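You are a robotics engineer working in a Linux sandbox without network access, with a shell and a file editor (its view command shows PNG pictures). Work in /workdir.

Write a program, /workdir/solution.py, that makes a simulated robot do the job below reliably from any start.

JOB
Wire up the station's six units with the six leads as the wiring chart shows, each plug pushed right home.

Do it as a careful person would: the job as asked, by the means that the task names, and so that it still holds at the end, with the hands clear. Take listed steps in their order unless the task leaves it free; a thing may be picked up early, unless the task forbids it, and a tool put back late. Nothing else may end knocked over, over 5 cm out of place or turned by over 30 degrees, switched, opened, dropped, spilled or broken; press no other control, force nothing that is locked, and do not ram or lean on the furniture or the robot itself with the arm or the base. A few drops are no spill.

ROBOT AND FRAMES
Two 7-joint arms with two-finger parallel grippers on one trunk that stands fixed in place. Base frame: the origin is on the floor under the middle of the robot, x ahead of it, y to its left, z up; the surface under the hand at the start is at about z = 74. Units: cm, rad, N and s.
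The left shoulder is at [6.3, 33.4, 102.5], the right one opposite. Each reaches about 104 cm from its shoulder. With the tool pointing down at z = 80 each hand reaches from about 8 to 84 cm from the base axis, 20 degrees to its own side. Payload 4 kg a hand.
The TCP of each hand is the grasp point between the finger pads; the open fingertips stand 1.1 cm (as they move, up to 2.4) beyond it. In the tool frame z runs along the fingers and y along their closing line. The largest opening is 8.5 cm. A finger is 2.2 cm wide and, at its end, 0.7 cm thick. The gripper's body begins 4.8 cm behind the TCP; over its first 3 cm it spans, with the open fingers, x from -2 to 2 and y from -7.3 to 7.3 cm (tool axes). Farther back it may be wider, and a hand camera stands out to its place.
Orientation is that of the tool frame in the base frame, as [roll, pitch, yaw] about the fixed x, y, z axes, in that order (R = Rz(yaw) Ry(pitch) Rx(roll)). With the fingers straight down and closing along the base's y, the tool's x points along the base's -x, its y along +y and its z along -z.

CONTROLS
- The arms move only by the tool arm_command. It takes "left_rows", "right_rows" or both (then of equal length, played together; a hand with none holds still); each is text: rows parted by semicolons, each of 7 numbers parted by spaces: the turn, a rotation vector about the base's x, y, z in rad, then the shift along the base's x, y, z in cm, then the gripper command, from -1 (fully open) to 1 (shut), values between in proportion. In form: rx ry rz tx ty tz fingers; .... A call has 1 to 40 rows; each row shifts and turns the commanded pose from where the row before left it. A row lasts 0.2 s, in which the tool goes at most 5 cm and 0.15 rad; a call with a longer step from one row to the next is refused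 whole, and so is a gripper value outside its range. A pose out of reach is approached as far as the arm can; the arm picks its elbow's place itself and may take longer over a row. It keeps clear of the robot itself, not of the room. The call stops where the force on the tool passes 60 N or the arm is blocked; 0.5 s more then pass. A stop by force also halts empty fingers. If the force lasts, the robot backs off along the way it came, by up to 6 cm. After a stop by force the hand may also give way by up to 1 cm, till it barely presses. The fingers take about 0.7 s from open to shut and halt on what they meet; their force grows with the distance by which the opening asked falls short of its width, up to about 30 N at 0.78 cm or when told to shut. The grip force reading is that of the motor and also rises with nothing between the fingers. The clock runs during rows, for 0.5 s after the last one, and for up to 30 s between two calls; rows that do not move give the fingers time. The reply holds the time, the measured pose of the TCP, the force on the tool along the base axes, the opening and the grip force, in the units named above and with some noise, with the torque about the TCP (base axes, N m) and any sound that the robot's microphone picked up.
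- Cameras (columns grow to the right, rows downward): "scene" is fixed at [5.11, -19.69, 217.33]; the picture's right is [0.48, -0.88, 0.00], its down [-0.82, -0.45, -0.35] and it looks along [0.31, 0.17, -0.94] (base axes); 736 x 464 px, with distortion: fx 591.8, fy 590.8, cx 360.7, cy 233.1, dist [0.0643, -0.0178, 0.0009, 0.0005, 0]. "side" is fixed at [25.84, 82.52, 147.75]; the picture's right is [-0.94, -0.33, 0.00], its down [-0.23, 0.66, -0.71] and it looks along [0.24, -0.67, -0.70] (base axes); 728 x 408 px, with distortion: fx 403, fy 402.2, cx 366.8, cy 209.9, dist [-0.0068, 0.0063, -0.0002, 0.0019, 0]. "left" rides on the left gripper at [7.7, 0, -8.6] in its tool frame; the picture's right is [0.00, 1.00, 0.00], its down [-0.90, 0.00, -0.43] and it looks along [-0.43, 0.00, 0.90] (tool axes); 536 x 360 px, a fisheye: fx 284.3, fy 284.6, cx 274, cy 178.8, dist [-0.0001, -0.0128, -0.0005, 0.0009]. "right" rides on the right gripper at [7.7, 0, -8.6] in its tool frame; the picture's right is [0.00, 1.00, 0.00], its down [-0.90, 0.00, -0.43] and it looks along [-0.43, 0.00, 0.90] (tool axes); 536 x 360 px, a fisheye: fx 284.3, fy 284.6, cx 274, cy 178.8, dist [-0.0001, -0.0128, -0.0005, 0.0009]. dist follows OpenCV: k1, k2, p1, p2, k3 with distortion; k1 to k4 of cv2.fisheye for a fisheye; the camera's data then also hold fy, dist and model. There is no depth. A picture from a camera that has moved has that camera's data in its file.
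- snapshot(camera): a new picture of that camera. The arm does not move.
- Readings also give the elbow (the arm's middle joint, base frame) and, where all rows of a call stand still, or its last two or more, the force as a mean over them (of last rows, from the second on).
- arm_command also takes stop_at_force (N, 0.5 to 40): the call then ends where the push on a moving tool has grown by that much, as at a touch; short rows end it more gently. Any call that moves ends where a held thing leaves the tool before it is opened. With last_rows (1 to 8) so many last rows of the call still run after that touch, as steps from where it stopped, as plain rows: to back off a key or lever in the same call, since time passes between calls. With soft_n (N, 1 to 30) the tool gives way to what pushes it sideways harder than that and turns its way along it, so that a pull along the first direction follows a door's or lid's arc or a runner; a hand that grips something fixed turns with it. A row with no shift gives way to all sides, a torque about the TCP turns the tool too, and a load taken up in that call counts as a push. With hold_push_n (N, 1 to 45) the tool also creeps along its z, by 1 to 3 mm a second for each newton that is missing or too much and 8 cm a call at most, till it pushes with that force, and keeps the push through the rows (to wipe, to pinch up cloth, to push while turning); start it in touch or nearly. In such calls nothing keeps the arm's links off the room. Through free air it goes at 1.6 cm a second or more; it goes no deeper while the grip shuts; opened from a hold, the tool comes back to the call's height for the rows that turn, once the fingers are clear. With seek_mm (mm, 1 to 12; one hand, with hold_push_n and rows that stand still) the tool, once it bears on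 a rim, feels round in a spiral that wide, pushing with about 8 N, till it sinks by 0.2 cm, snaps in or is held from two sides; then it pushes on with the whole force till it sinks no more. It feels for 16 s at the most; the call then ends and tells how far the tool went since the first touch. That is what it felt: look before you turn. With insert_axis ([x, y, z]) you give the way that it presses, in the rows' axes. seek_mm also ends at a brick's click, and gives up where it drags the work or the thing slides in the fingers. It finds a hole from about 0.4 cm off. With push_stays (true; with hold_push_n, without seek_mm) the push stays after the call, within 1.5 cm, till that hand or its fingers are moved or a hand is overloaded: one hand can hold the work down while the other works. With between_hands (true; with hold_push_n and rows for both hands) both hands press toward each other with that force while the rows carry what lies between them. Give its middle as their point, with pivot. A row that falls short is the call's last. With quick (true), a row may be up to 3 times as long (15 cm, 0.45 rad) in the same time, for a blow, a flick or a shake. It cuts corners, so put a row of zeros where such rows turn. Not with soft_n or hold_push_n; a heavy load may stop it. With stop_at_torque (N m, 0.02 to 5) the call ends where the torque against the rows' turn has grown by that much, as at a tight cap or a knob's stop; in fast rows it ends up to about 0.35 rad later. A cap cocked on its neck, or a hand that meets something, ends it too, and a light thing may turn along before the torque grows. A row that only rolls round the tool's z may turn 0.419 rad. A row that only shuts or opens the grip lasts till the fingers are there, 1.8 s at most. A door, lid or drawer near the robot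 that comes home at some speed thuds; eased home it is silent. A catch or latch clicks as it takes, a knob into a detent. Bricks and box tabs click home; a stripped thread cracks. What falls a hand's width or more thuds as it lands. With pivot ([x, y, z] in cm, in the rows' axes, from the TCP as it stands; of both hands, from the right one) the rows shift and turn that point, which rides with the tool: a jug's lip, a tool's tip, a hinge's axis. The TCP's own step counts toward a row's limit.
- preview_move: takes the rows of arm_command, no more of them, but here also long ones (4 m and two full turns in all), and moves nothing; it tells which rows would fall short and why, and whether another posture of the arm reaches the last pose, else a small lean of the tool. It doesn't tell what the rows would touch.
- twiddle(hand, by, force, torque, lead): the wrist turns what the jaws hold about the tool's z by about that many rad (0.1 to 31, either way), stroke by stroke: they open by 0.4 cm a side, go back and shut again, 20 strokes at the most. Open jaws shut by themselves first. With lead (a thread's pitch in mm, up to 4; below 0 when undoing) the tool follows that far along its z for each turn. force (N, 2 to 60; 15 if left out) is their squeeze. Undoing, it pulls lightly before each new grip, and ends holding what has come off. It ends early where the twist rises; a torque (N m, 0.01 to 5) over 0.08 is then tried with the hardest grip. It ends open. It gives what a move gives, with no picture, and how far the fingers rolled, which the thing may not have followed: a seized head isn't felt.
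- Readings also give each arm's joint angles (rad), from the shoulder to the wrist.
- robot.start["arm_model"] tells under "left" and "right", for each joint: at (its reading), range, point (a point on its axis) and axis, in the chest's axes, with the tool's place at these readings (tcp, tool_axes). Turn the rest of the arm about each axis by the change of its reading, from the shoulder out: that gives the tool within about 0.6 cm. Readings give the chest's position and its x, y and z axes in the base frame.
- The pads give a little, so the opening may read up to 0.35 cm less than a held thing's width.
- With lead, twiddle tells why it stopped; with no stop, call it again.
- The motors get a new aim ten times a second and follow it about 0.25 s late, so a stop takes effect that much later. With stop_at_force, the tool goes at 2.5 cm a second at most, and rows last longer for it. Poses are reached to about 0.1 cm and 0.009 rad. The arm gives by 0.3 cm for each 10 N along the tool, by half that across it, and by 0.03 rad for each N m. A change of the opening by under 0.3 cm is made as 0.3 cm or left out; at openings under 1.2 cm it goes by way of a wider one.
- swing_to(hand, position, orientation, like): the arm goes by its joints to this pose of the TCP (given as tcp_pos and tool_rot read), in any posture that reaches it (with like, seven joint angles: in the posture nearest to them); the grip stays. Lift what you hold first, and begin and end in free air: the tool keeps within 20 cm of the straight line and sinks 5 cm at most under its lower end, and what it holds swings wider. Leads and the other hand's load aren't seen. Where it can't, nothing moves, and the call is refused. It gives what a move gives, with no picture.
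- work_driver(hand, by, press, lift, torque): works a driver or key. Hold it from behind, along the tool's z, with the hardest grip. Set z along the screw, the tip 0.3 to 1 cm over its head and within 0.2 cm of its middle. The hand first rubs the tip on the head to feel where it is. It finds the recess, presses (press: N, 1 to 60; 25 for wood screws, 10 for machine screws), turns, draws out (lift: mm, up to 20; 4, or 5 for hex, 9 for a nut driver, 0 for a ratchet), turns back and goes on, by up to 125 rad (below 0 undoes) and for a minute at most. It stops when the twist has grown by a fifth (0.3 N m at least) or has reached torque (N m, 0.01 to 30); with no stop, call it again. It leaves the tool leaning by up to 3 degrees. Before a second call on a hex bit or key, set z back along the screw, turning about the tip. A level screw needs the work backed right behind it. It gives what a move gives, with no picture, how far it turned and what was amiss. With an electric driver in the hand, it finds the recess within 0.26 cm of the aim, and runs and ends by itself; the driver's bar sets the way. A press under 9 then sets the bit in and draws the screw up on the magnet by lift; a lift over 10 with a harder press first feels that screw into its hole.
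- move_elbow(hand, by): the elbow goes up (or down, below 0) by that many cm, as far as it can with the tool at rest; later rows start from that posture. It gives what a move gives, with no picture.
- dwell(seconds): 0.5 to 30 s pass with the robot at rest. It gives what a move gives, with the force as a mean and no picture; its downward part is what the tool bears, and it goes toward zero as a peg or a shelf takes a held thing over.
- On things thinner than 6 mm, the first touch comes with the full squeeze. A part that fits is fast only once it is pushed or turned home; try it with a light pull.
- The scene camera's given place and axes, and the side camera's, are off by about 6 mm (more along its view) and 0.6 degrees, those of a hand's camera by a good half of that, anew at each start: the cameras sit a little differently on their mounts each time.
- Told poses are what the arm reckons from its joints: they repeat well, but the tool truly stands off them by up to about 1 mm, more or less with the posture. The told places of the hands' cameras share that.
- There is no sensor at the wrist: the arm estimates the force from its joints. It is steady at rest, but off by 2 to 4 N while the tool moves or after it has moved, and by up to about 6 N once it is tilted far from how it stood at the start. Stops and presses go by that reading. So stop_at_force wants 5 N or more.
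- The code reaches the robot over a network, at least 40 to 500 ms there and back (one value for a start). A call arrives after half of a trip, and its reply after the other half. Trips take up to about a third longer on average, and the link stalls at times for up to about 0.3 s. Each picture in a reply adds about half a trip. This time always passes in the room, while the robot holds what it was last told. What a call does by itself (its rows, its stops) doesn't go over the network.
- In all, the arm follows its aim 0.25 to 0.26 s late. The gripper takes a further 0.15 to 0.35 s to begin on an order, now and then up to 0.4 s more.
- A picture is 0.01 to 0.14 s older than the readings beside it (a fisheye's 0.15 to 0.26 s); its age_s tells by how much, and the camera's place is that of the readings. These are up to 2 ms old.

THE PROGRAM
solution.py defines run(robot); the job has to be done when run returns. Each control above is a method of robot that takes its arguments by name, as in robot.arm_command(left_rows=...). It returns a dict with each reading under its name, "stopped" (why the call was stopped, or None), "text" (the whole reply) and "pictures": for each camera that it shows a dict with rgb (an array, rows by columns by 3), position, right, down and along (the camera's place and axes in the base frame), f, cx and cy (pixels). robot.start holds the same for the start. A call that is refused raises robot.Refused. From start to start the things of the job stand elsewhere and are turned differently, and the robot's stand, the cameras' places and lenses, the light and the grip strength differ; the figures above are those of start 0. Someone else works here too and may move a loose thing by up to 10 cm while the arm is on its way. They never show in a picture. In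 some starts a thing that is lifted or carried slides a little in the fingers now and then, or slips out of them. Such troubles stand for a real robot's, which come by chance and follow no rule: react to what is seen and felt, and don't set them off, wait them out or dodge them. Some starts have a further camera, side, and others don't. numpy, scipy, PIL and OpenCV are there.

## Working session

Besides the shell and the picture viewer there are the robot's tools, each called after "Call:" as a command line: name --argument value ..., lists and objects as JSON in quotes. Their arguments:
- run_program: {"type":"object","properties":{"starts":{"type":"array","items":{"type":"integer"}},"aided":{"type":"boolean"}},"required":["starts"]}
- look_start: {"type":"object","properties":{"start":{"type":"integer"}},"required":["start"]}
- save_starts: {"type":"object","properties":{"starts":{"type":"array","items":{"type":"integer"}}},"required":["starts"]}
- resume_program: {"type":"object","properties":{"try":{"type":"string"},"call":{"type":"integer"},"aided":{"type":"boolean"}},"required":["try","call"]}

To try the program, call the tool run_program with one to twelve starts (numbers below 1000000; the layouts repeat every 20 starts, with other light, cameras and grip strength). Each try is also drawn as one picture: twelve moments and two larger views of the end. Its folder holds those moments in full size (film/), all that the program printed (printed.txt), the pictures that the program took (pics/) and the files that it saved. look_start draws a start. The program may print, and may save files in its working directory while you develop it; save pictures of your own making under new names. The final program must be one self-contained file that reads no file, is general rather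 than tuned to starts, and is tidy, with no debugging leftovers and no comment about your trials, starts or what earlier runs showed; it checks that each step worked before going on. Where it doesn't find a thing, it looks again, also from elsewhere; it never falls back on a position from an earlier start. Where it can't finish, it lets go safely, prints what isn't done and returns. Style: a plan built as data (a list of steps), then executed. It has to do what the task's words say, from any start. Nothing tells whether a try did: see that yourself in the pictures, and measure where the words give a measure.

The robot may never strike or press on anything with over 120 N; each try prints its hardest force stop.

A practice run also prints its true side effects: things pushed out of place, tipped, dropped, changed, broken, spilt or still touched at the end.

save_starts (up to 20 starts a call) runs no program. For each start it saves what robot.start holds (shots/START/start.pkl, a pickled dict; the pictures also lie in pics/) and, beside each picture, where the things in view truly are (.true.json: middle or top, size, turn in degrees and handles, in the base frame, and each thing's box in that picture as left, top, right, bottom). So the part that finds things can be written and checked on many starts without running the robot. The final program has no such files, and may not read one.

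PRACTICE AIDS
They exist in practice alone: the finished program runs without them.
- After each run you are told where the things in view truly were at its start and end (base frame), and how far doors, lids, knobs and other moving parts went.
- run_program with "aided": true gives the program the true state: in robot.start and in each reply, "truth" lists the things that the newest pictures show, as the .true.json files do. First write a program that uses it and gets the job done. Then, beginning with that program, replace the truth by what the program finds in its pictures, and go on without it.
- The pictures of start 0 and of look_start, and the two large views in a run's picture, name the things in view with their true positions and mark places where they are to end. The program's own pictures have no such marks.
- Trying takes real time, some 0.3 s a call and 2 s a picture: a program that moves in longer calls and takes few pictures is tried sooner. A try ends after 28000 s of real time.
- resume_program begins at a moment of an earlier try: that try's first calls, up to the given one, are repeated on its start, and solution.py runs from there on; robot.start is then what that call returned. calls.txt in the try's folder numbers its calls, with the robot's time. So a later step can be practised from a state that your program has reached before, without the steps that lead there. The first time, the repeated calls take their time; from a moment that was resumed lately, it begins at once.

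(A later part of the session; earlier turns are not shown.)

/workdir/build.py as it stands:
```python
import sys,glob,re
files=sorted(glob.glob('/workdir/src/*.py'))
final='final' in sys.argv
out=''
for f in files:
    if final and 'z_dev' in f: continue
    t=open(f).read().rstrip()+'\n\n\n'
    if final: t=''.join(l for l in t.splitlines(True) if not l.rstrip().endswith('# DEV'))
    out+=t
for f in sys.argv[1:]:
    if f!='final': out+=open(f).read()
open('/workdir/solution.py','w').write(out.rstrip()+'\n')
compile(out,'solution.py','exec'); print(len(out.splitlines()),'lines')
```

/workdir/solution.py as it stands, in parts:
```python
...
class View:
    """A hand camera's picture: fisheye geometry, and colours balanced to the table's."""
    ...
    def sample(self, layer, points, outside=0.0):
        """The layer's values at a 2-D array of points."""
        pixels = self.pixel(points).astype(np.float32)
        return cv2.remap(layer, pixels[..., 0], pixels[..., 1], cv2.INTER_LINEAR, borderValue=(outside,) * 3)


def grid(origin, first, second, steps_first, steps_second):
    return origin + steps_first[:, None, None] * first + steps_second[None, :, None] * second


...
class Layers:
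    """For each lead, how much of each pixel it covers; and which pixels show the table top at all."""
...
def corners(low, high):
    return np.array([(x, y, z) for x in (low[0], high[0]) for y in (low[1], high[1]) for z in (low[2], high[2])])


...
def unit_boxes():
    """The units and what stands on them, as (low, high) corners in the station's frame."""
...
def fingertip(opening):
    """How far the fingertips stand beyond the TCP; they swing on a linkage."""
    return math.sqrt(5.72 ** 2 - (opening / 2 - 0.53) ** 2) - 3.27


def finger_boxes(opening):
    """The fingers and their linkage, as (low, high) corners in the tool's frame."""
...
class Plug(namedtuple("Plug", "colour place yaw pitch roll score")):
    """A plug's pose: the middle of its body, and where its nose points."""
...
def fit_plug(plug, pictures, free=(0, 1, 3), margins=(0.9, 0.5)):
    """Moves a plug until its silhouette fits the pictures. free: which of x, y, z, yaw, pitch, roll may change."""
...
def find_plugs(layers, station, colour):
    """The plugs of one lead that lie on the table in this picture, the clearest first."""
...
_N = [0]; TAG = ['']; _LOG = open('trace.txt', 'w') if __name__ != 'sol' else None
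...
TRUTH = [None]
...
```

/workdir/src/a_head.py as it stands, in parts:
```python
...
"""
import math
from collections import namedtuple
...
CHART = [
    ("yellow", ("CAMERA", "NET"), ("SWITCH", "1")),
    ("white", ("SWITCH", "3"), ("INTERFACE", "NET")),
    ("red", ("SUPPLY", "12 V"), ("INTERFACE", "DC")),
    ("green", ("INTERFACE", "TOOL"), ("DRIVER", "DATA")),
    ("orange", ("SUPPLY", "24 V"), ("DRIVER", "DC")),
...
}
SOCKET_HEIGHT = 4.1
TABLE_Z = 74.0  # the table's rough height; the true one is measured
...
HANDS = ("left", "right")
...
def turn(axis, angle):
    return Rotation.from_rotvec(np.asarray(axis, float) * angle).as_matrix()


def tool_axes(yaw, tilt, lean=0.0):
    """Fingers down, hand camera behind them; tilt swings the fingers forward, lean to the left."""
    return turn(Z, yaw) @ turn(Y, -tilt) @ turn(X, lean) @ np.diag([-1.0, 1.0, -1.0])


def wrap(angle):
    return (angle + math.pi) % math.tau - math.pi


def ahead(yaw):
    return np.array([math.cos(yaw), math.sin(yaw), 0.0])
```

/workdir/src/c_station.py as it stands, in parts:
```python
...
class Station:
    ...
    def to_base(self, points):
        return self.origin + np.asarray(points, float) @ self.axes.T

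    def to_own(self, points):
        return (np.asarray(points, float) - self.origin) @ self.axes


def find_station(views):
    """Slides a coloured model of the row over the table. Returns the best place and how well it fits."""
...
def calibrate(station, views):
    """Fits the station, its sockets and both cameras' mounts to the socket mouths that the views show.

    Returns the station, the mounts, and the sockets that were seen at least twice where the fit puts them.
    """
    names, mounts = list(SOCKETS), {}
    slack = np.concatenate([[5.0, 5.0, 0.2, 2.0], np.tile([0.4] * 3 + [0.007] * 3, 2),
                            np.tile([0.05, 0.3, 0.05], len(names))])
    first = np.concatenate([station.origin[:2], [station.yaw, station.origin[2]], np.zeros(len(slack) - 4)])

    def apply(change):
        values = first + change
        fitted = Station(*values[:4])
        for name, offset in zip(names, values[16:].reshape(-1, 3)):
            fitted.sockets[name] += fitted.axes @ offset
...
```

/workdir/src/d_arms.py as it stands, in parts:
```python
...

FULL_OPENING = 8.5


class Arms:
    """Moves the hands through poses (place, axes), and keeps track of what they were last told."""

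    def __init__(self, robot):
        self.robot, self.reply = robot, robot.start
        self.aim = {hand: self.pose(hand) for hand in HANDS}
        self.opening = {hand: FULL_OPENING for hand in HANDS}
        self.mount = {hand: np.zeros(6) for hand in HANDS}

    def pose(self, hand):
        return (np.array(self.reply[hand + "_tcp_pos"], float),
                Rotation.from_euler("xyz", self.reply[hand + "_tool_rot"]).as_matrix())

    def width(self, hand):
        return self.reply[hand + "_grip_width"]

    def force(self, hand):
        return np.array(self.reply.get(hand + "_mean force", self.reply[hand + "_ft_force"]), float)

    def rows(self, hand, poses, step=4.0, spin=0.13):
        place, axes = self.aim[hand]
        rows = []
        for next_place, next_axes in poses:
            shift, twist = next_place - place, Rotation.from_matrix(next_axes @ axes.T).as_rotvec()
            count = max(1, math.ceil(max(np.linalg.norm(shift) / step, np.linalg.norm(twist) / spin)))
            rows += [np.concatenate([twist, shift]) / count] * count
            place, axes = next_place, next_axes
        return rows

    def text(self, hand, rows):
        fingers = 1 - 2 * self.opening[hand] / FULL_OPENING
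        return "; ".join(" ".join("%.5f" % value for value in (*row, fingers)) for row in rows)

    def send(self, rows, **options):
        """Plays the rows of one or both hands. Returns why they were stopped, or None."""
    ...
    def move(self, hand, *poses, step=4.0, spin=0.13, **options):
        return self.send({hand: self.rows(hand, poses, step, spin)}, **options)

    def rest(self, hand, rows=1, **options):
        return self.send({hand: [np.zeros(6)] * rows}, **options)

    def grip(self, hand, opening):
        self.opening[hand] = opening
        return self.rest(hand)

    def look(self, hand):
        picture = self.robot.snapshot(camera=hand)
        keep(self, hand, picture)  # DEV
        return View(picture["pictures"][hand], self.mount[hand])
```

```bash
cd /workdir; cut -c1-420 runs/005_start7/trace.txt | grep -v picture | head -120
```

```text
t: 11.7
left_tcp_pos: [44.99, 32.99, 104.01]
left_tool_rot: [-3.14, 0.002, 3.138]
left_ft_force: [1.1, -1.5, -2.2]
left_ft_torque: [0.15, 0.03, -0.1]
left_grip_width: 8.51
left_grasp_force: 0.0
left_joint angles: [0.696, 0.264, 0.902, 1.665, 2.927, -1.314, 0.248]
left_elbow: [15.3, 26.28, 143.0]
right_tcp_pos: [43.36, -15.37, 107.6]
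right_tool_rot: [-3.141, 0.0, -3.141]
right_ft_force: [0.3, 0.4, -0.6]
right_ft_torque: [-0.13, 0.04, -0.14]
right_grip_width: 8.51
right_grasp_force: 0.2
right_joint angles: [-0.082, 0.325, -0.73, 1.459, 0.216, 1.44, 2.492]
right_elbow: [18.91, -34.82, 142.53]
chest position: [-0.01, 0.01, 102.46]
chest axes: [[1.0, 0.0, 0.0], [0.0, 1.0, 0.0], [0.0, 0.0, 1.0]]
t: 23.9
left_tcp_pos: [44.99, 32.99, 104.0]
left_tool_rot: [-3.14, 0.002, 3.138]
left_ft_force: [1.7, 1.7, -2.1]
left_ft_torque: [-0.34, 0.23, -0.07]
left_grip_width: 8.51
left_grasp_force: 0.0
left_joint angles: [0.695, 0.264, 0.902, 1.665, 2.927, -1.314, 0.248]
left_elbow: [15.3, 26.28, 143.0]
right_tcp_pos: [44.95, -33.0, 104.0]
right_tool_rot: [-3.14, -0.002, -3.14]
right_ft_force: [-0.1, -0.2, -0.8]
right_ft_torque: [-0.13, 0.17, -0.3]
right_grip_width: 8.51
right_grasp_force: 0.1
right_joint angles: [-0.695, 0.339, -0.942, 1.618, -2.859, -1.33, -0.288]
right_elbow: [15.91, -42.31, 142.29]
chest position: [-0.01, 0.01, 102.46]
chest axes: [[1.0, 0.0, 0.0], [0.0, 1.0, 0.0], [0.0, 0.0, 1.0]]
left 45 33 3.1 {'stopped': None, 'every row is in reach': '', 'truth': [{'name': 'yellow lead', 'centre': [50.5, 32.3, 74.4], 'corners': [[47.4, 18.3, 74.7], [47.4, 18.3, 74.7], [56.7, 44.5, 74.7], [56.7, 44.5, 74.7]], 'top_z': 74.8}, {'name': 'yellow plug', 'centre': [57.5, 46.7, 74.7], 'size': [1.5, 1.4, 5.1], 'yaw': -20.0, 'tilt': 90, 'foot_top_z': [74.0, 75.4]}, {'name': 'yellow plug', 'centre': [46.6, 16.1, 74.7
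left 45 33 -3.1 {'stopped': None, 'left hand would fall short': 'row 10 (row 10: joint 5, 7 at its end (1 is at the shoulder); short by 0.1 cm and 0.122 rad; another posture of the arm reaches the last pose)', 'truth': [{'name': 'yellow lead', 'centre': [50.5, 32.3, 74.4], 'corners': [[47.4, 18.3, 74.7], [47.4, 18.3, 74.7], [56.7, 44.5, 74.7], [56.7, 44.5, 74.7]], 'top_z': 74.8}, {'name': 'yellow plug', 'centre': [57
left 32 33 3.1  left hand would fall short: row 2, 3 (row 2: joint 4, 5 at its end (1 is at the shoulder); short by 1.9 cm and 0.0 rad; another posture of the arm reaches the last pose)
left 32 33 -3.1  left hand would fall short: row 2, 3, 10 (row 2: joint 4, 5 at its end (1 is at the shoulder); short by 1.9 cm and 0.0 rad; another posture of the arm reaches the last pose)
left 60 0 3.1  every row is in reach
left 60 0 -3.1  every row is in reach
left 40 -15 3.1  left hand would fall short: row 10 (row 10: joint 7 at its end (1 is at the shoulder); short by 0.2 cm and 0.262 rad; another posture of the arm reaches the last pose)
left 40 -15 -3.1  every row is in reach
left 55 62 3.1  every row is in reach
left 55 62 -3.1  left hand would fall short: row 9, 10 (row 9: joint 5, 7 at its end (1 is at the shoulder); short by 0.1 cm and 0.227 rad; another posture of the arm reaches the last pose)
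left 28 5 3.1  every row is in reach
left 28 5 -3.1  every row is in reach
right 45 -33 3.1 {'stopped': None, 'every row is in reach': '', 'truth': [{'name': 'yellow lead', 'centre': [50.5, 32.3, 74.4], 'corners': [[47.4, 18.3, 74.7], [47.4, 18.3, 74.7], [56.7, 44.5, 74.7], [56.7, 44.5, 74.7]], 'top_z': 74.8}, {'name': 'yellow plug', 'centre': [57.5, 46.7, 74.7], 'size': [1.5, 1.4, 5.1], 'yaw': -20.0, 'tilt': 90, 'foot_top_z': [74.0, 75.4]}, {'name': 'yellow plug', 'centre': [46.6, 16.1, 74
right 45 -33 -3.1 {'stopped': None, 'right hand would fall short': 'row 10 (row 10: joint 5, 7 at its end (1 is at the shoulder); short by 0.1 cm and 0.122 rad; another posture of the arm reaches the last pose)', 'truth': [{'name': 'yellow lead', 'centre': [50.5, 32.3, 74.4], 'corners': [[47.4, 18.3, 74.7], [47.4, 18.3, 74.7], [56.7, 44.5, 74.7], [56.7, 44.5, 74.7]], 'top_z': 74.8}, {'name': 'yellow plug', 'centre': 
right 32 -33 3.1  every row is in reach
right 32 -33 -3.1  right hand would fall short: row 10 (row 10: joint 5, 7 at its end (1 is at the shoulder); short by 0.1 cm and 0.14 rad; another posture of the arm reaches the last pose)
right 60 0 3.1  every row is in reach
right 60 0 -3.1  right hand would fall short: row 9, 10 (row 9: joint 5, 7 at its end (1 is at the shoulder); short by 0.1 cm and 0.244 rad; another posture of the arm reaches the last pose)
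right 40 15 3.1  every row is in reach
right 40 15 -3.1  right hand would fall short: row 8, 9, 10 (row 8: joint 5, 7 at its end (1 is at the shoulder); short by 0.2 cm and 0.262 rad; another posture of the arm reaches the last pose)
right 55 -62 3.1  every row is in reach
right 55 -62 -3.1  every row is in reach
right 28 -5 3.1  every row is in reach
right 28 -5 -3.1  right hand would fall short: row 8, 9, 10 (row 8: joint 5, 7 at its end (1 is at the shoulder); short by 0.1 cm and 0.244 rad; another posture of the arm reaches the last pose)
t=27.0 left n=4 d=[0.0, -0.3, 0.0, 1.1, -12.14, -10.01] o=8.50  -> [45.99, 20.92, 93.98] [3.14, 0.295, -3.136] F [1.1, 0.3, -0.9] T [-0.02, 0.21, -0.04] w 8.51 gf 0.1 J [1.1, 0.3, 0.9, 2.1, 2.9, -0.6, -0.1] []
t=27.0 right n=4 d=[0.0, -0.3, -0.0, 1.12, 10.85, -10.0] o=8.50  -> [46.04, -22.18, 93.96] [3.14, 0.3, 3.136] F [0.2, -0.1, -0.1] T [0.13, 0.16, -0.28] w 8.51 gf 0.1 J [-0.3, 0.3, -0.8, 2.0, -2.6, -0.7, -0.9] []
t=29.3 left n=4 d=[-0.0, -0.2, -0.0, 1.33, 12.0, -5.58] o=8.50  -> [47.36, 32.88, 88.33] [-3.14, 0.499, -3.136] F [1.1, -0.3, 1.9] T [-0.04, 0.25, 0.07] w 8.51 gf 0.2 J [0.0, 0.3, 0.0, 2.4, 2.4, -0.0, 0.8] []
t=29.3 right n=4 d=[-0.0, -0.2, 0.0, 1.33, 12.0, -5.58] o=8.50  -> [47.4, -10.19, 88.38] [3.137, 0.503, 3.14] F [-0.5, 0.0, 1.3] T [-0.24, 0.2, -0.24] w 8.51 gf 0.0 J [0.6, 0.4, -0.1, 2.1, -2.1, -0.4, -1.7] []
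t=31.1 left n=5 d=[0.0, 0.0, -0.6, -1.02, -4.19, 2.05] o=8.50  -> [46.44, 28.69, 90.49] [-3.141, 0.501, 2.545] F [0.7, -0.3, 0.0] T [-0.12, 0.2, -0.14] w 8.51 gf 0.0 J [-0.5, 0.3, -0.4, 2.3, 2.4, -0.3, 1.4] []
t=31.1 right n=5 d=[-0.0, -0.0, -0.6, -1.02, -4.19, 2.05] o=8.50  -> [46.44, -14.37, 90.43] [3.138, 0.504, 2.536] F [0.5, 0.7, -0.6] T [-0.35, 0.11, -0.28] w 8.51 gf 0.0 J [0.7, 0.4, -0.1, 2.0, -2.4, -0.8, -1.9] []
t=35.5 left n=10 d=[-0.0, 0.0, 1.2, -0.01, -21.63, 0.0] o=8.50  -> [46.41, 7.03, 90.46] [3.14, 0.494, -2.538] F [0.1, 0.4, 0.1] T [-0.22, 0.04, -0.17] w 8.51 gf 0.0 J [1.6, 0.9, 1.4, 1.8, 2.6, -0.9, -0.8] []
t=35.5 right n=10 d=[0.0, -0.0, 1.2, -0.01, -21.63, -0.0] o=8.50  -> [46.48, -35.94, 90.53] [3.135, 0.506, -2.541] F [-0.9, 0.7, -0.4] T [-0.24, -0.05, -0.3] w 8.51 gf 0.0 J [-1.3, 0.7, -1.3, 2.2, -2.3, -0.5, 0.1] []
t=37.4 left n=5 d=[0.0, -0.0, -0.6, 1.01, -4.19, -2.05] o=8.50  -> [47.36, 2.92, 88.37] [3.141, 0.499, -3.14] F [1.1, 0.6, 1.3] T [-0.27, 0.31, 0.06] w 8.51 gf 0.0 J [1.5, 0.7, 1.0, 2.0, 2.5, -0.4, -0.2] []
t=37.4 right n=5 d=[-0.0, -0.0, -0.6, 1.01, -4.19, -2.05] o=8.50  -> [47.45, -40.14, 88.42] [3.135, 0.504, -3.141] F [-0.2, 0.6, -0.2] T [0.04, 0.33, -0.23] w 8.51 gf 0.1 J [-0.7, 0.3, -0.5, 2.3, -2.3, -0.0, -0.6] []
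{'left': array([-0.40086441,  0.06408004,  0.35234044,  0.00452763, -0.00569796,
        0.00051119]), 'right': array([ 0.07981661, -0.19612199,  0.31465887, -0.00171748,  0.00232724,
       -0.00196494])}
[[ 51.56  36.45  77.95]
 [ 51.58  26.48  77.93]
 [ 51.59  22.5   77.93]
 [ 51.59  18.52  77.94]
 [ 51.63   9.39  77.97]
 [ 51.66   5.13  77.98]
 [ 51.71   0.87  77.96]
 [ 51.74  -8.49  77.95]
 [ 51.75 -13.09  77.96]
 [ 51.77 -22.33  77.89]
 [ 51.76 -26.35  77.88]
 [ 51.75 -30.36  77.87]
 [ 51.77 -39.88  77.82]]
```

View /workdir/runs/005_start7/film.png

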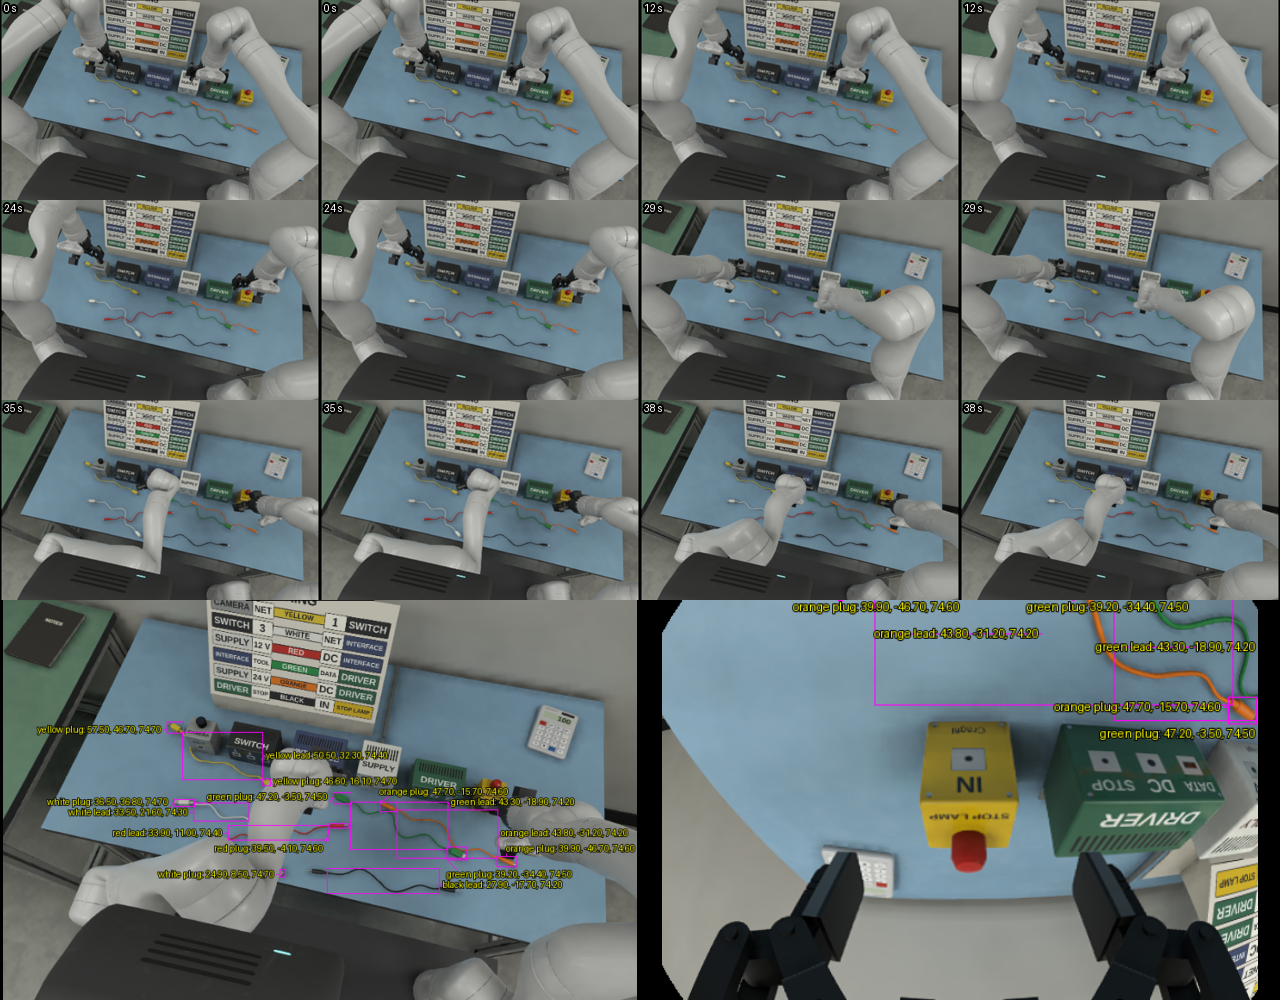

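```bash
cd /workdir
python3 - <<'EOF'
s=open('src/a_head.py').read().replace('SOCKET_HEIGHT = 4.1','SOCKET_HEIGHT = 4.0')
s=s.replace("turn(Z, yaw) @ turn(Y, -tilt) @ turn(X, lean) @","turn(Z, yaw) @ turn(X, lean) @ turn(Y, -tilt) @")
open('src/a_head.py','w').write(s)
s=open('src/c_station.py').read().replace("[5.0, 5.0, 0.2, 2.0]","[5.0, 5.0, 0.2, 0.02]"); open('src/c_station.py','w').write(s)
s=open('src/d_arms.py').read()
s=s.replace('''FULL_OPENING = 8.5
''','''FULL_OPENING = 8.5
CAMERA = np.array([7.6, 0.0, -8.6])  # the hand camera's place in the tool's frame
WRIST = 31.0  # from the TCP back to the wrist's centre
# With the wrist turned over like this, the last joint is in the middle of its range when the hand faces ahead.
POSTURE = [-0.7, 0.35, -0.95, 1.6, -2.85, -1.3, -0.3]
''')
s=s.replace('''        self.mount = {hand: np.zeros(6) for hand in HANDS}
''','''        self.mount = {hand: np.zeros(6) for hand in HANDS}
        chest, axes = np.array(self.reply["chest position"]), np.array(self.reply["chest axes"])
        self.shoulder = {hand: chest + self.reply["arm_model"][hand]["point"][1] @ axes for hand in HANDS}
''')
s=s.replace('''    def rows(self''','''    def reach_to_spare(self, hand, pose):
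        distance = np.linalg.norm(pose[0] - WRIST * pose[1][:, 2] - self.shoulder[hand])
        return min(distance - 25.0, 72.5 - distance)

    def can_follow(self, hand, *poses):
        rows = self.text(hand, self.rows(hand, poses, 100.0, 0.5))
        return "fall short" not in self.robot.preview_move(**{hand + "_rows": rows})["text"]

    def swing(self, hand, place):
        """Goes to the working posture, fingers down and facing ahead."""
        self.reply = self.robot.swing_to(hand=hand, position=[float(value) for value in place],
                                         orientation=[math.pi, 0.0, math.pi], like=POSTURE)
        self.aim[hand] = self.pose(hand)

    def rows(self''')
open('src/d_arms.py','w').write(s)
EOF
cat > src/f_grasps.py <<'EOF'
# ---------------------------------------------------------------- planning grasps

def hand_boxes(opening):
    """Fingers, knuckles, body and camera, as (low, high) corners in the tool's frame."""
    knuckles = max(6.0, opening / 2 + 3.1)
    return np.concatenate([finger_boxes(opening),
                           [((-1.95, -knuckles, -8.5), (1.95, knuckles, fingertip(opening) - 6.0)),
                            ((-3.8, -4.3, -14.0), (3.8, 4.3, -7.1)), ((4.0, -2.5, -12.0), (10.0, 2.5, -7.0))]])


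@functools.lru_cache(maxsize=None)
def hand_points(opening):
    """Points on the hand's surface, in the tool's frame."""
    points = []
    for low, high in hand_boxes(opening):
        steps = [np.linspace(a, b, math.ceil((b - a) / 1.1) + 1) for a, b in zip(low, high)]
        box = np.stack(np.meshgrid(*steps), -1).reshape(-1, 3)
        points.append(box[((box == low) | (box == high)).any(1)])
    return np.concatenate(points)


def gap_to_boxes(points, boxes):
    """The least distance from the points to the boxes."""
    points = points[points[:, 2] < boxes[:, 1, 2].max() + 1.0, None]
    beyond = np.maximum(boxes[:, 0] - points, points - boxes[:, 1])
    return np.linalg.norm(np.maximum(beyond, 0), axis=-1).min(initial=99.0)


def raised(pose, height):
    return pose[0] + height * Z, pose[1]


class Grasp(namedtuple("Grasp", "hand pose opening plug cost")):
    """A hand's pose at a plug, with the plug as it lies once the fingers have shut on it."""

    def carrying(self, place, axes):
        """The hand's pose that brings the plug to this place and these axes."""
        rotation = axes @ self.plug.axes.T
        return place + rotation @ (self.pose[0] - self.plug.place), rotation @ self.pose[1]

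    def held_at(self, pose):
        """Where the plug is when the hand has this pose."""
        rotation = pose[1] @ self.pose[1].T
        yaw, pitch, roll = Rotation.from_matrix(rotation @ self.plug.axes).as_euler("ZYX")
        return self.plug._replace(place=pose[0] + rotation @ (self.plug.place - self.pose[0]),
                                  yaw=yaw, pitch=-pitch, roll=roll)


def body_grasps(plug, table_z):
    """All ways to take a plug by its body from above, the best first."""
    kind, grasps = plug.kind, []
    for tilt, lean, height, back, slack in itertools.product(
            (0.1, 0.0, 0.2, 0.3), (0.0, 0.1, -0.1, 0.2, -0.2, 0.3, -0.3), (0.1, 0.45), (0.5, 0.9, 0.2), (1.4, 0.8)):
        rise = 0.0 if kind.round else kind.width / 2 * math.sin(abs(lean))
        held = plug._replace(place=plug.place + rise * Z, roll=lean)
        axes, opening = tool_axes(plug.yaw, tilt + plug.pitch, lean), kind.width + slack
        middle = plug.place - back * plug.axes[:, 0]
        tips = np.concatenate([corners(*finger_boxes(width)[part]) for width in (opening, kind.width)
                               for part in (0, 5)])
        above = max((table_z + height - middle[2] - (tips @ axes[2]).min()) / -axes[2, 2],
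                    fingertip(kind.width) - kind.height / 2)
        bite = fingertip(kind.width) - above - rise
        if bite > (0.12 if kind.round else 0.5 - kind.height / 2):
            cost = (2 * abs(tilt - 0.1) + 3 * abs(lean) + abs(back - 0.5) + 0.5 * (1.4 - slack)
                    + (4.0 if kind.round else 2.0) * max(0.35 - bite, 0.0))
            grasps.append(Grasp(None, (middle - above * axes[:, 2], axes), opening, held, cost))
    return sorted(grasps, key=lambda grasp: grasp.cost)


def cords_in_the_way(pose, opening, width, colour, pictures):
    """How surely something lies where the fingers come down and shut (0 to 1).

    A point counts as taken if every picture that shows it has a lead there.
    """
    place, axes = pose
    along, up = np.linspace(-1.2, 1.2, 7), np.arange(0.0, 4.6, 0.2)
    across = np.arange(width / 2 + 0.15, opening / 2 + 0.85, 0.12)
    across = np.concatenate([across, -across])
    tips = grid(place + fingertip(opening) * axes[:, 2], axes[:, 0], axes[:, 1], along, across).reshape(-1, 3)
    points = tips[:, None] + (up[:, None] + 0.15) * Z
    beside = np.tile(abs(across) < width / 2 + 0.45, len(along))[:, None]
    taken, shown = np.ones(points.shape[:2]), np.zeros(points.shape[:2], bool)
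    for layers in pictures:
        others = np.where(layers.owner == layers.index[colour], np.float32(0), layers.anything)
        cover = np.where(beside, layers.view.sample(others, points), layers.view.sample(layers.anything, points))
        visible = layers.view.sample(layers.open.astype(np.float32), points) > 0.5
        taken, shown = np.minimum(taken, np.where(visible, cover, 1.0)), shown | visible
    return (taken * shown).max()
EOF
sed -i 's/^import math$/import functools\nimport itertools\nimport math/' src/a_head.py
cat > e5.py <<'EOF'
SIDE = {"left": 1, "right": -1}
CARRY = 8.0
def log(*a): print(*a, file=_LOG, flush=True)
def truth_of(plug):
    ts = [t for t in TRUTH[0] or [] if t['name'] == plug.colour+' plug']
    if not ts: return 'no truth'
    t = min(ts, key=lambda t: np.linalg.norm(plug.place-t['centre']))
    return 'err own %s yaw %.2f pitch est %.2f true tilt %s ft %s size %s' % (((plug.place-t['centre']) @ turn(Z, plug.yaw)).round(2), wrap(plug.yaw-math.radians(t['yaw']+90)), plug.pitch, t.get('tilt'), t.get('foot_top_z'), t['size'])
class Wiring:
    def __init__(self, robot):
        self.robot, self.arms = robot, Arms(robot)
        self.seated = {}
    def camera_at(self, place, yaw, tilt):
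        axes = tool_axes(yaw, tilt)
        return place - axes @ CAMERA, axes
    def looking(self, y, dist, yaw, tilt):
        st = self.station
        R = tool_axes(st.yaw+yaw, tilt)
        return self.camera_at(st.to_base([0, y, 4]) - dist*R @ [-0.31, 0, 0.95], st.yaw+yaw, tilt)
    def layers(self, hand, tag):
        TAG[0] = tag
        return Layers(self.arms.look(hand), self.station, self.arms.pose(hand), self.arms.width(hand))
    def survey_pose(self, hand):
        return self.camera_at(self.station.to_base([-22, 24*SIDE[hand], 36]), self.station.yaw, -0.05)
    def park_pose(self, hand):
        return np.array([42.0, 55.0*SIDE[hand]-5, 103.0]), tool_axes(0, 0)
    def both(self, poses):
        self.arms.send({h: self.arms.rows(h, poses[h]) for h in HANDS})
    def survey(self):
        self.arms.opening = {h: 8.5 for h in HANDS}
        self.both({h: [self.survey_pose(h)] for h in HANDS})
        return {h: self.layers(h, 'survey') for h in HANDS}
    def obstacles(self):
        boxes = list(unit_boxes())
        for name in self.seated:
            y = self.station.to_own(self.station.sockets[name])[1]
            boxes.append(((-5.0, y-.9, 0), (0, y+.9, 4.8)))
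        return np.array(boxes)
    def gap(self, pose, opening, boxes):
        return gap_to_boxes(self.station.to_own(pose[0] + hand_points(round(opening, 1)) @ pose[1].T), boxes)
    def seat(self, grasp, socket, out=0.0, up=0.0):
        st = self.station
        return grasp.carrying(st.sockets[socket] - (grasp.plug.kind.length/2 + out)*st.axes[:, 0] + up*Z, st.axes)
    def choose(self, plug, socket, pictures, hands=HANDS):
        a, boxes, units = self.arms, self.obstacles(), unit_boxes() + [.2, 0, 0]
        why = {}
        for g in body_grasps(plug, self.station.origin[2]):
            seat = self.seat(g, socket)
            spare = {h: min(a.reach_to_spare(h, p) for p in (g.pose, raised(g.pose, 7), seat, self.seat(g, socket, 6, 4))) for h in hands}
            h = max(hands, key=spare.get)
            r = 'reach' if spare[h] < 0 else 'row' if self.gap(g.pose, g.opening, boxes) < .3 else 'seat' if self.gap(seat, plug.kind.width, units) < .3 else \
                'cord' if pictures and cords_in_the_way(g.pose, g.opening, plug.kind.width, plug.colour, pictures) > .45 else None
            if r is None: return g._replace(hand=h)
            why[r] = why.get(r, 0)+1
        log('  no grasp', why)
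    def inspect(self, hand, plug):
        a = self.arms
        other = HANDS[hand == 'left']
        a.opening[hand] = plug.kind.width+1.4
        self.both({hand: [self.camera_at(plug.place+23*Z, plug.yaw, 0)], other: [self.park_pose(other)]})
        pics = [self.layers(hand, 'over')]
        p = fit_plug(plug, pics, margins=(1.2, .5)); log('  over', round(p.score, 2), truth_of(p))
        if p.score < .6: return None, None
        a.move(hand, self.camera_at(p.place+20*Z-12*ahead(p.yaw), p.yaw, .1))
        pics.append(self.layers(hand, 'hover'))
        q = fit_plug(p, pics, margins=(.5,)); log('  flat', round(q.score, 2), truth_of(q))
        f = fit_plug(q, pics, (0, 1, 2, 3, 4), margins=(.5,)); log('  free', round(f.score, 2), truth_of(f))
        return (f if f.score > q.score + .05 else q), pics
    def put_in(self, g, socket):
        a, h, kind = self.arms, g.hand, g.plug.kind
        a.opening[h] = g.opening
        a.move(h, raised(g.pose, 8), raised(g.pose, 1.5))
        a.move(h, g.pose, step=.4, stop_at_force=8)
        a.grip(h, 0); TAG[0] = 'shut'; a.look(h)
        if abs(a.width(h)-kind.width) > .15:
            log('  BAD WIDTH'); a.grip(h, g.opening); a.move(h, raised(g.pose, 12)); return False
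        stop = a.move(h, raised(g.pose, CARRY), self.seat(g, socket, 7, 4), self.seat(g, socket, 6, 0), step=2.0, spin=.12)
        L = self.layers(h, 'held'); e = g.held_at(a.pose(h)); log('  held', truth_of(e))
        pickle.dump((tuple(e), ), open('held%03d.pk' % (_N[0]-1), 'wb'))
        if stop or a.width(h) < kind.width-.2:
            log('  LOST'); a.grip(h, g.opening); a.move(h, raised(a.aim[h], 12)); return False
        a.move(h, self.seat(g, socket, kind.nose[0]+.35), step=1.5)
        x = self.station.axes[:, 0]
        mode = len(self.seated) % 3
        def depth(): e = g.held_at(a.pose(h)); return (e.place + e.axes[:, 0]*kind.length/2 - self.station.sockets[socket]).round(2), round(e.pitch, 3)
        if mode == 0:
            for out in np.arange(kind.nose[0], -.7, -.15):
                stop = a.move(h, self.seat(g, socket, out)); log('     plain', round(out, 2), depth(), a.force(h))
                if stop or a.force(h)[0] < -32: break
        else:
            e = g.held_at(a.aim[h])
            extra = {'pivot': (e.place + x*(kind.length/2+kind.nose[0]) - a.aim[h][0]).round(2).tolist()} if mode == 1 else {}
            try: a.rest(h, 2, hold_push_n=25, seek_mm=5, insert_axis=x.round(4).tolist(), **extra)
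            except self.robot.Refused as err:
                log('refused', err); a.rest(h, 2, hold_push_n=25, seek_mm=5, insert_axis=x.round(4).tolist())
        log('  in', mode, depth())
        a.aim[h] = a.pose(h)
        a.grip(h, kind.width+1.0)
        a.move(h, (a.aim[h][0]-.5*x+2*Z, a.aim[h][1]), raised(a.aim[h], 11), self.camera_at(self.station.sockets[socket]-5*x+21*Z, self.station.yaw, 0))
        L = self.layers(h, 'seated')
        e = Plug(g.plug.colour, self.station.sockets[socket]-x*kind.length/2, self.station.yaw, 0, 0, 0)
        f = fit_plug(e, [L]); log('  seated', round(f.score, 2), (f.place-e.place).round(2), truth_of(e))
        self.seated[socket] = g.plug.colour
        return True
    def start(self):
        a, robot = self.arms, self.robot
        self.station, q = find_station([View(robot.start['pictures'][h]) for h in HANDS])
        for h in HANDS: a.swing(h, [45, 33*SIDE[h], 104])
        views = {h: [] for h in HANDS}
        for (y, dist, yaw, tilt) in [(22,27,0,.2), (34,21,0,.4), (26,24,-.6,.4), (12,24,.6,.4), (4,21,0,.4)]:
            self.both({'left': [self.looking(y, dist, yaw, tilt)], 'right': [self.looking(y-43, dist, yaw, tilt)]})
            TAG[0] = 'cal'
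            for h in HANDS: views[h].append(a.look(h))
        self.station, a.mount, seen = calibrate(self.station, views); log(self.station.origin, self.station.yaw, len(seen), a.mount)
        pickle.dump((self.station.origin, self.station.yaw, self.station.sockets), open('station.pk', 'wb'))
def run(robot):
    w = Wiring(robot); w.start(); st = w.station
    chart = {c: (a, b) for c, a, b in CHART}
    for colour in ['yellow', 'green', 'white', 'orange', 'red', 'black']:
        fails = 0
        while fails < 2:
            free = sorted([s for s in chart[colour] if s not in w.seated], key=lambda s: -st.sockets[s][1])
            if not free: break
            pics = w.survey()
            plugs = []
            for p in sorted([p for h in HANDS for p in find_plugs(pics[h], st, colour)], key=lambda p: min(np.linalg.norm(p.place-pics[h].view.place) for h in HANDS)/100-p.score):
                own = st.to_own(p.place)
                if all(np.linalg.norm(p.place-q.place) > 2 for q in plugs) and not any(own[0] > -6 and abs(p.place[1]-st.sockets[s][1]) < 2.5 for s in w.seated): plugs.append(p)
            plugs = sorted(plugs[:len(free)], key=lambda p: -p.place[1])
            log('##', colour, [(st.to_own(p.place).round(1).tolist(), round(p.yaw, 2), round(p.score, 2)) for p in plugs])
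            pairs = list(zip(plugs, free))
            if len(pairs) == 2 and sum(p.place[1]-st.sockets[s][1] for p, s in pairs) > 0: pairs.reverse()
            for p, s in pairs:
                g = w.choose(p, s, None)
                if not g: continue
                p, close = w.inspect(g.hand, p)
                g = p and w.choose(p, s, close, [g.hand])
                if not g: w.arms.send({h: w.arms.rows(h, [w.survey_pose(h)]) for h in HANDS}); continue
                log('  grasp', g.hand, s, 'cost %.2f' % g.cost, 'lean', g.plug.roll, 'open', g.opening)
                ok = w.put_in(g, s); print(colour[0]+('+' if ok else '-'), end=' ')
                fails += not ok
                break
            else:
                print(colour[0]+'X', end=' '); break
    w.survey()
EOF
python3 build.py e5.py
```

```text
829 lines
```

Call:
run_program --starts '[2,4,9,14]' --aided true

```text
start 2: the program ran to its end; ended at 448 s after 258 calls; force stops 0; side effects: none; picture: runs/006_start2/film.png
truly, at the start (base frame, cm): yellow lead middle [45.4, 15.8, 74.4]; yellow plug middle [45.2, 31.5, 74.8], turned -5.0 degrees; yellow plug middle [46.4, 0.0, 74.7], turned -177.0 degrees; white lead middle [42.0, 23.8, 74.4]; white plug middle [41.1, 39.8, 74.7], turned 5.0 degrees; white plug middle [43.6, 7.7, 74.7], turned -173.0 degrees; red lead middle [33.7, 18.4, 74.2]; red plug middle [35.0, 34.2, 74.6], turned -4.0 degrees; red plug middle [32.8, 2.4, 74.6], turned 176.0 degrees; green lead middle [47.9, -19.1, 74.2]; green plug middle [51.7, -3.7, 74.5], turned -14.0 degrees; green plug middle [44.0, -34.6, 74.5], turned 166.0 degrees; orange lead middle [37.1, -17.8, 74.2]; orange plug middle [39.6, -2.0, 74.6], turned -9.0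 degrees; orange plug middle [34.6, -33.6, 74.6], turned 171.0 degrees; black lead middle [39.4, -30.0, 74.3]
truly, at the end (base frame, cm): yellow lead middle [45.5, 26.6, 75.4]; yellow plug middle [55.0, 36.3, 77.9], turned -86.0 degrees; yellow plug middle [45.0, 11.3, 74.7], turned -160.0 degrees; white lead middle [45.8, 19.5, 76.8]; white plug middle [55.5, 18.5, 78.0], turned -90.0 degrees; white plug middle [44.2, 7.9, 75.0], turned -176.0 degrees; red lead middle [47.0, -1.4, 76.8]; red plug middle [55.3, 5.0, 78.0], turned -90.0 degrees; red plug middle [55.3, -8.7, 78.0], turned -90.0 degrees; green lead middle [47.3, -13.4, 75.1]; green plug middle [52.3, -0.1, 74.6], turned -51.0 degrees; green plug middle [55.2, -22.5, 78.0], turned -90.0 degrees; orange lead middle [47.3, -21.2, 76.3]; orange plug middle [55.3, -13.3, 78.1], turned -89.0 degrees; orange plug middle [55.3, -26.5, 78.0], turned -90.0 degrees; black lead middle [42.5, -32.8, 74.4]
y+ yX g+ g+ w- w+ wX o+ o+ r+ r+ b- bX

start 4: the program ran to its end; ended at 374 s after 250 calls; force stops 0; side effects: none; picture: runs/006_start4/film.png
truly, at the start (base frame, cm): yellow lead middle [48.6, 4.1, 74.3]; yellow plug middle [49.6, 20.4, 74.7], turned -4.0 degrees; yellow plug middle [47.5, -12.1, 74.7], turned 176.0 degrees; white lead middle [38.3, 2.8, 74.3]; white plug middle [35.7, 18.6, 74.7], turned 9.0 degrees; white plug middle [40.3, -13.2, 74.7], turned -176.0 degrees; red lead middle [37.0, -4.6, 74.5]; red plug middle [34.1, 10.8, 74.6], turned -164.0 degrees; red plug middle [37.1, -20.6, 74.6], turned -1.0 degrees; green lead middle [47.5, -34.8, 74.2]; green plug middle [46.2, -18.9, 74.5], turned 4.0 degrees; green plug middle [48.6, -50.7, 74.5],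 turned -176.0 degrees; orange lead middle [36.3, -26.8, 74.7]; orange plug middle [33.0, -11.4, 74.6], turned 19.0 degrees; orange plug middle [38.1, -42.8, 74.6], turned -174.0 degrees; black lead middle [44.6, -47.4, 74.2]
truly, at the end (base frame, cm): yellow lead middle [46.3, 18.9, 75.5]; yellow plug middle [53.9, 23.6, 74.7], turned -103.0 degrees; yellow plug middle [55.5, 11.5, 78.0], turned -90.0 degrees; white lead middle [46.3, -3.1, 75.3]; white plug middle [55.1, 3.4, 77.9], turned -86.0 degrees; white plug middle [54.2, -9.7, 74.7], turned -84.0 degrees; red lead middle [41.5, -12.3, 75.9]; red plug middle [55.3, -10.0, 78.0], turned 90.0 degrees; red plug middle [37.2, -23.9, 74.6], turned 19.0 degrees; green lead middle [45.9, -23.8, 75.6]; green plug middle [55.2, -14.3, 78.1], turned -90.0 degrees; green plug middle [46.3, -39.0, 74.5], turned -163.0 degrees; orange lead middle [42.8, -34.2, 75.8]; orange plug middle [34.4, -20.7, 74.6], turned 26.0 degrees; orange plug middle [55.3, -41.5, 78.1], turned -90.0 degrees; black lead middle [44.8, -47.2, 75.4]
y+ y- y+ g+ gX w+ w+ o+ oX r+ rX b+ bX

start 9: the program ran to its end; ended at 379 s after 269 calls; force stops 0; side effects: none; picture: runs/006_start9/film.png
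truly, at the start (base frame, cm): yellow lead middle [59.3, 7.6, 74.3]; yellow plug middle [60.4, 23.9, 74.7], turned -4.0 degrees; yellow plug middle [58.2, -8.6, 74.7], turned 176.0 degrees; white lead middle [48.9, 9.9, 74.3]; white plug middle [45.9, 25.8, 74.7], turned 11.0 degrees; white plug middle [52.3, -6.0, 74.7], turned -169.0 degrees; red lead middle [45.2, -2.6, 74.2]; red plug middle [45.2, 13.3, 74.6], turned 1.0 degrees; red plug middle [45.7, -18.7, 74.6], turned -179.0 degrees; green lead middle [59.6, -41.3, 74.2]; green plug middle [57.0, -25.6, 74.5], turned 9.0 degrees; green plug middle [62.1, -57.1, 74.5], turned -171.0 degrees; orange lead middle [50.9, -37.3, 74.2]; orange plug middle [49.1, -21.4, 74.6], turned 7.0 degrees; orange plug middle [52.8, -53.1, 74.6], turned -173.0 degrees; black lead middle [48.5, -45.0, 74.2]
truly, at the end (base frame, cm): yellow lead middle [56.3, 19.0, 75.5]; yellow plug middle [63.9, 24.1, 74.7], turned -101.0 degrees; yellow plug middle [65.5, 11.5, 78.1], turned -90.0 degrees; white lead middle [57.0, -0.3, 76.6]; white plug middle [65.5, 3.5, 78.0], turned -90.0 degrees; white plug middle [65.6, -5.7, 78.0], turned -90.0 degrees; red lead middle [57.0, -16.4, 76.7]; red plug middle [65.3, -10.0, 78.0], turned -90.0 degrees; red plug middle [65.3, -23.7, 78.0], turned -90.0 degrees; green lead middle [58.8, -25.8, 77.0]; green plug middle [65.2, -14.3, 78.1], turned -89.0 degrees; green plug middle [65.3, -37.5, 78.0], turned -90.0 degrees; orange lead middle [54.9, -37.8, 75.6]; orange plug middle [65.3, -28.3, 78.0], turned -90.0 degrees; orange plug middle [52.8, -53.0, 74.6], turned -175.0 degrees; black lead middle [51.8, -58.4, 75.6]
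y+ y- y+ g+ g+ w+ w+ o+ oX r+ r+ b+ bX

start 14: the program ran to its end; ended at 397 s after 274 calls; force stops 0; side effects: none; picture: runs/006_start14/film.png
truly, at the start (base frame, cm): yellow lead middle [45.2, 25.8, 74.3]; yellow plug middle [46.1, 42.0, 74.7], turned -3.0 degrees; yellow plug middle [44.3, 9.6, 74.7], turned 177.0 degrees; white lead middle [38.1, 22.5, 74.3]; white plug middle [37.3, 38.7, 74.7], turned 3.0 degrees; white plug middle [39.3, 6.3, 74.7], turned -177.0 degrees; red lead middle [31.9, 25.0, 74.2]; red plug middle [32.6, 40.9, 74.6], turned -2.0 degrees; red plug middle [31.6, 8.9, 74.6], turned 178.0 degrees; green lead middle [50.7, -20.9, 74.2]; green plug middle [49.5, -5.1, 74.5], turned 4.0 degrees; green plug middle [51.9, -36.9, 74.5], turned -176.0 degrees; orange lead middle [40.2, -18.1, 74.2]; orange plug middle [43.5, -2.5, 74.6], turned -12.0 degrees; orange plug middle [37.0, -33.8, 74.6], turned 168.0 degrees; black lead middle [34.7, -29.7, 74.2]
truly, at the end (base frame, cm): yellow lead middle [46.7, 32.7, 76.3]; yellow plug middle [55.1, 36.5, 77.9], turned -90.0 degrees; yellow plug middle [55.5, 26.5, 78.0], turned -90.0 degrees; white lead middle [47.0, 14.6, 76.8]; white plug middle [55.5, 18.5, 78.1], turned -90.0 degrees; white plug middle [55.5, 9.3, 78.0], turned -90.0 degrees; red lead middle [46.8, -1.5, 76.5]; red plug middle [54.8, 5.0, 77.9], turned -90.0 degrees; red plug middle [55.2, -8.7, 78.1], turned -90.0 degrees; green lead middle [48.4, -10.3, 76.9]; green plug middle [55.2, 0.7, 78.0], turned -89.0 degrees; green plug middle [54.8, -22.2, 78.0], turned -98.0 degrees; orange lead middle [46.9, -21.4, 76.7]; orange plug middle [54.8, -13.3, 77.9], turned -90.0 degrees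; orange plug middle [55.3, -26.5, 78.0], turned -90.0 degrees; black lead middle [46.7, -37.0, 76.6]
y+ y+ g+ g+ w+ w+ o+ o+ r+ r+ b+ b+
```

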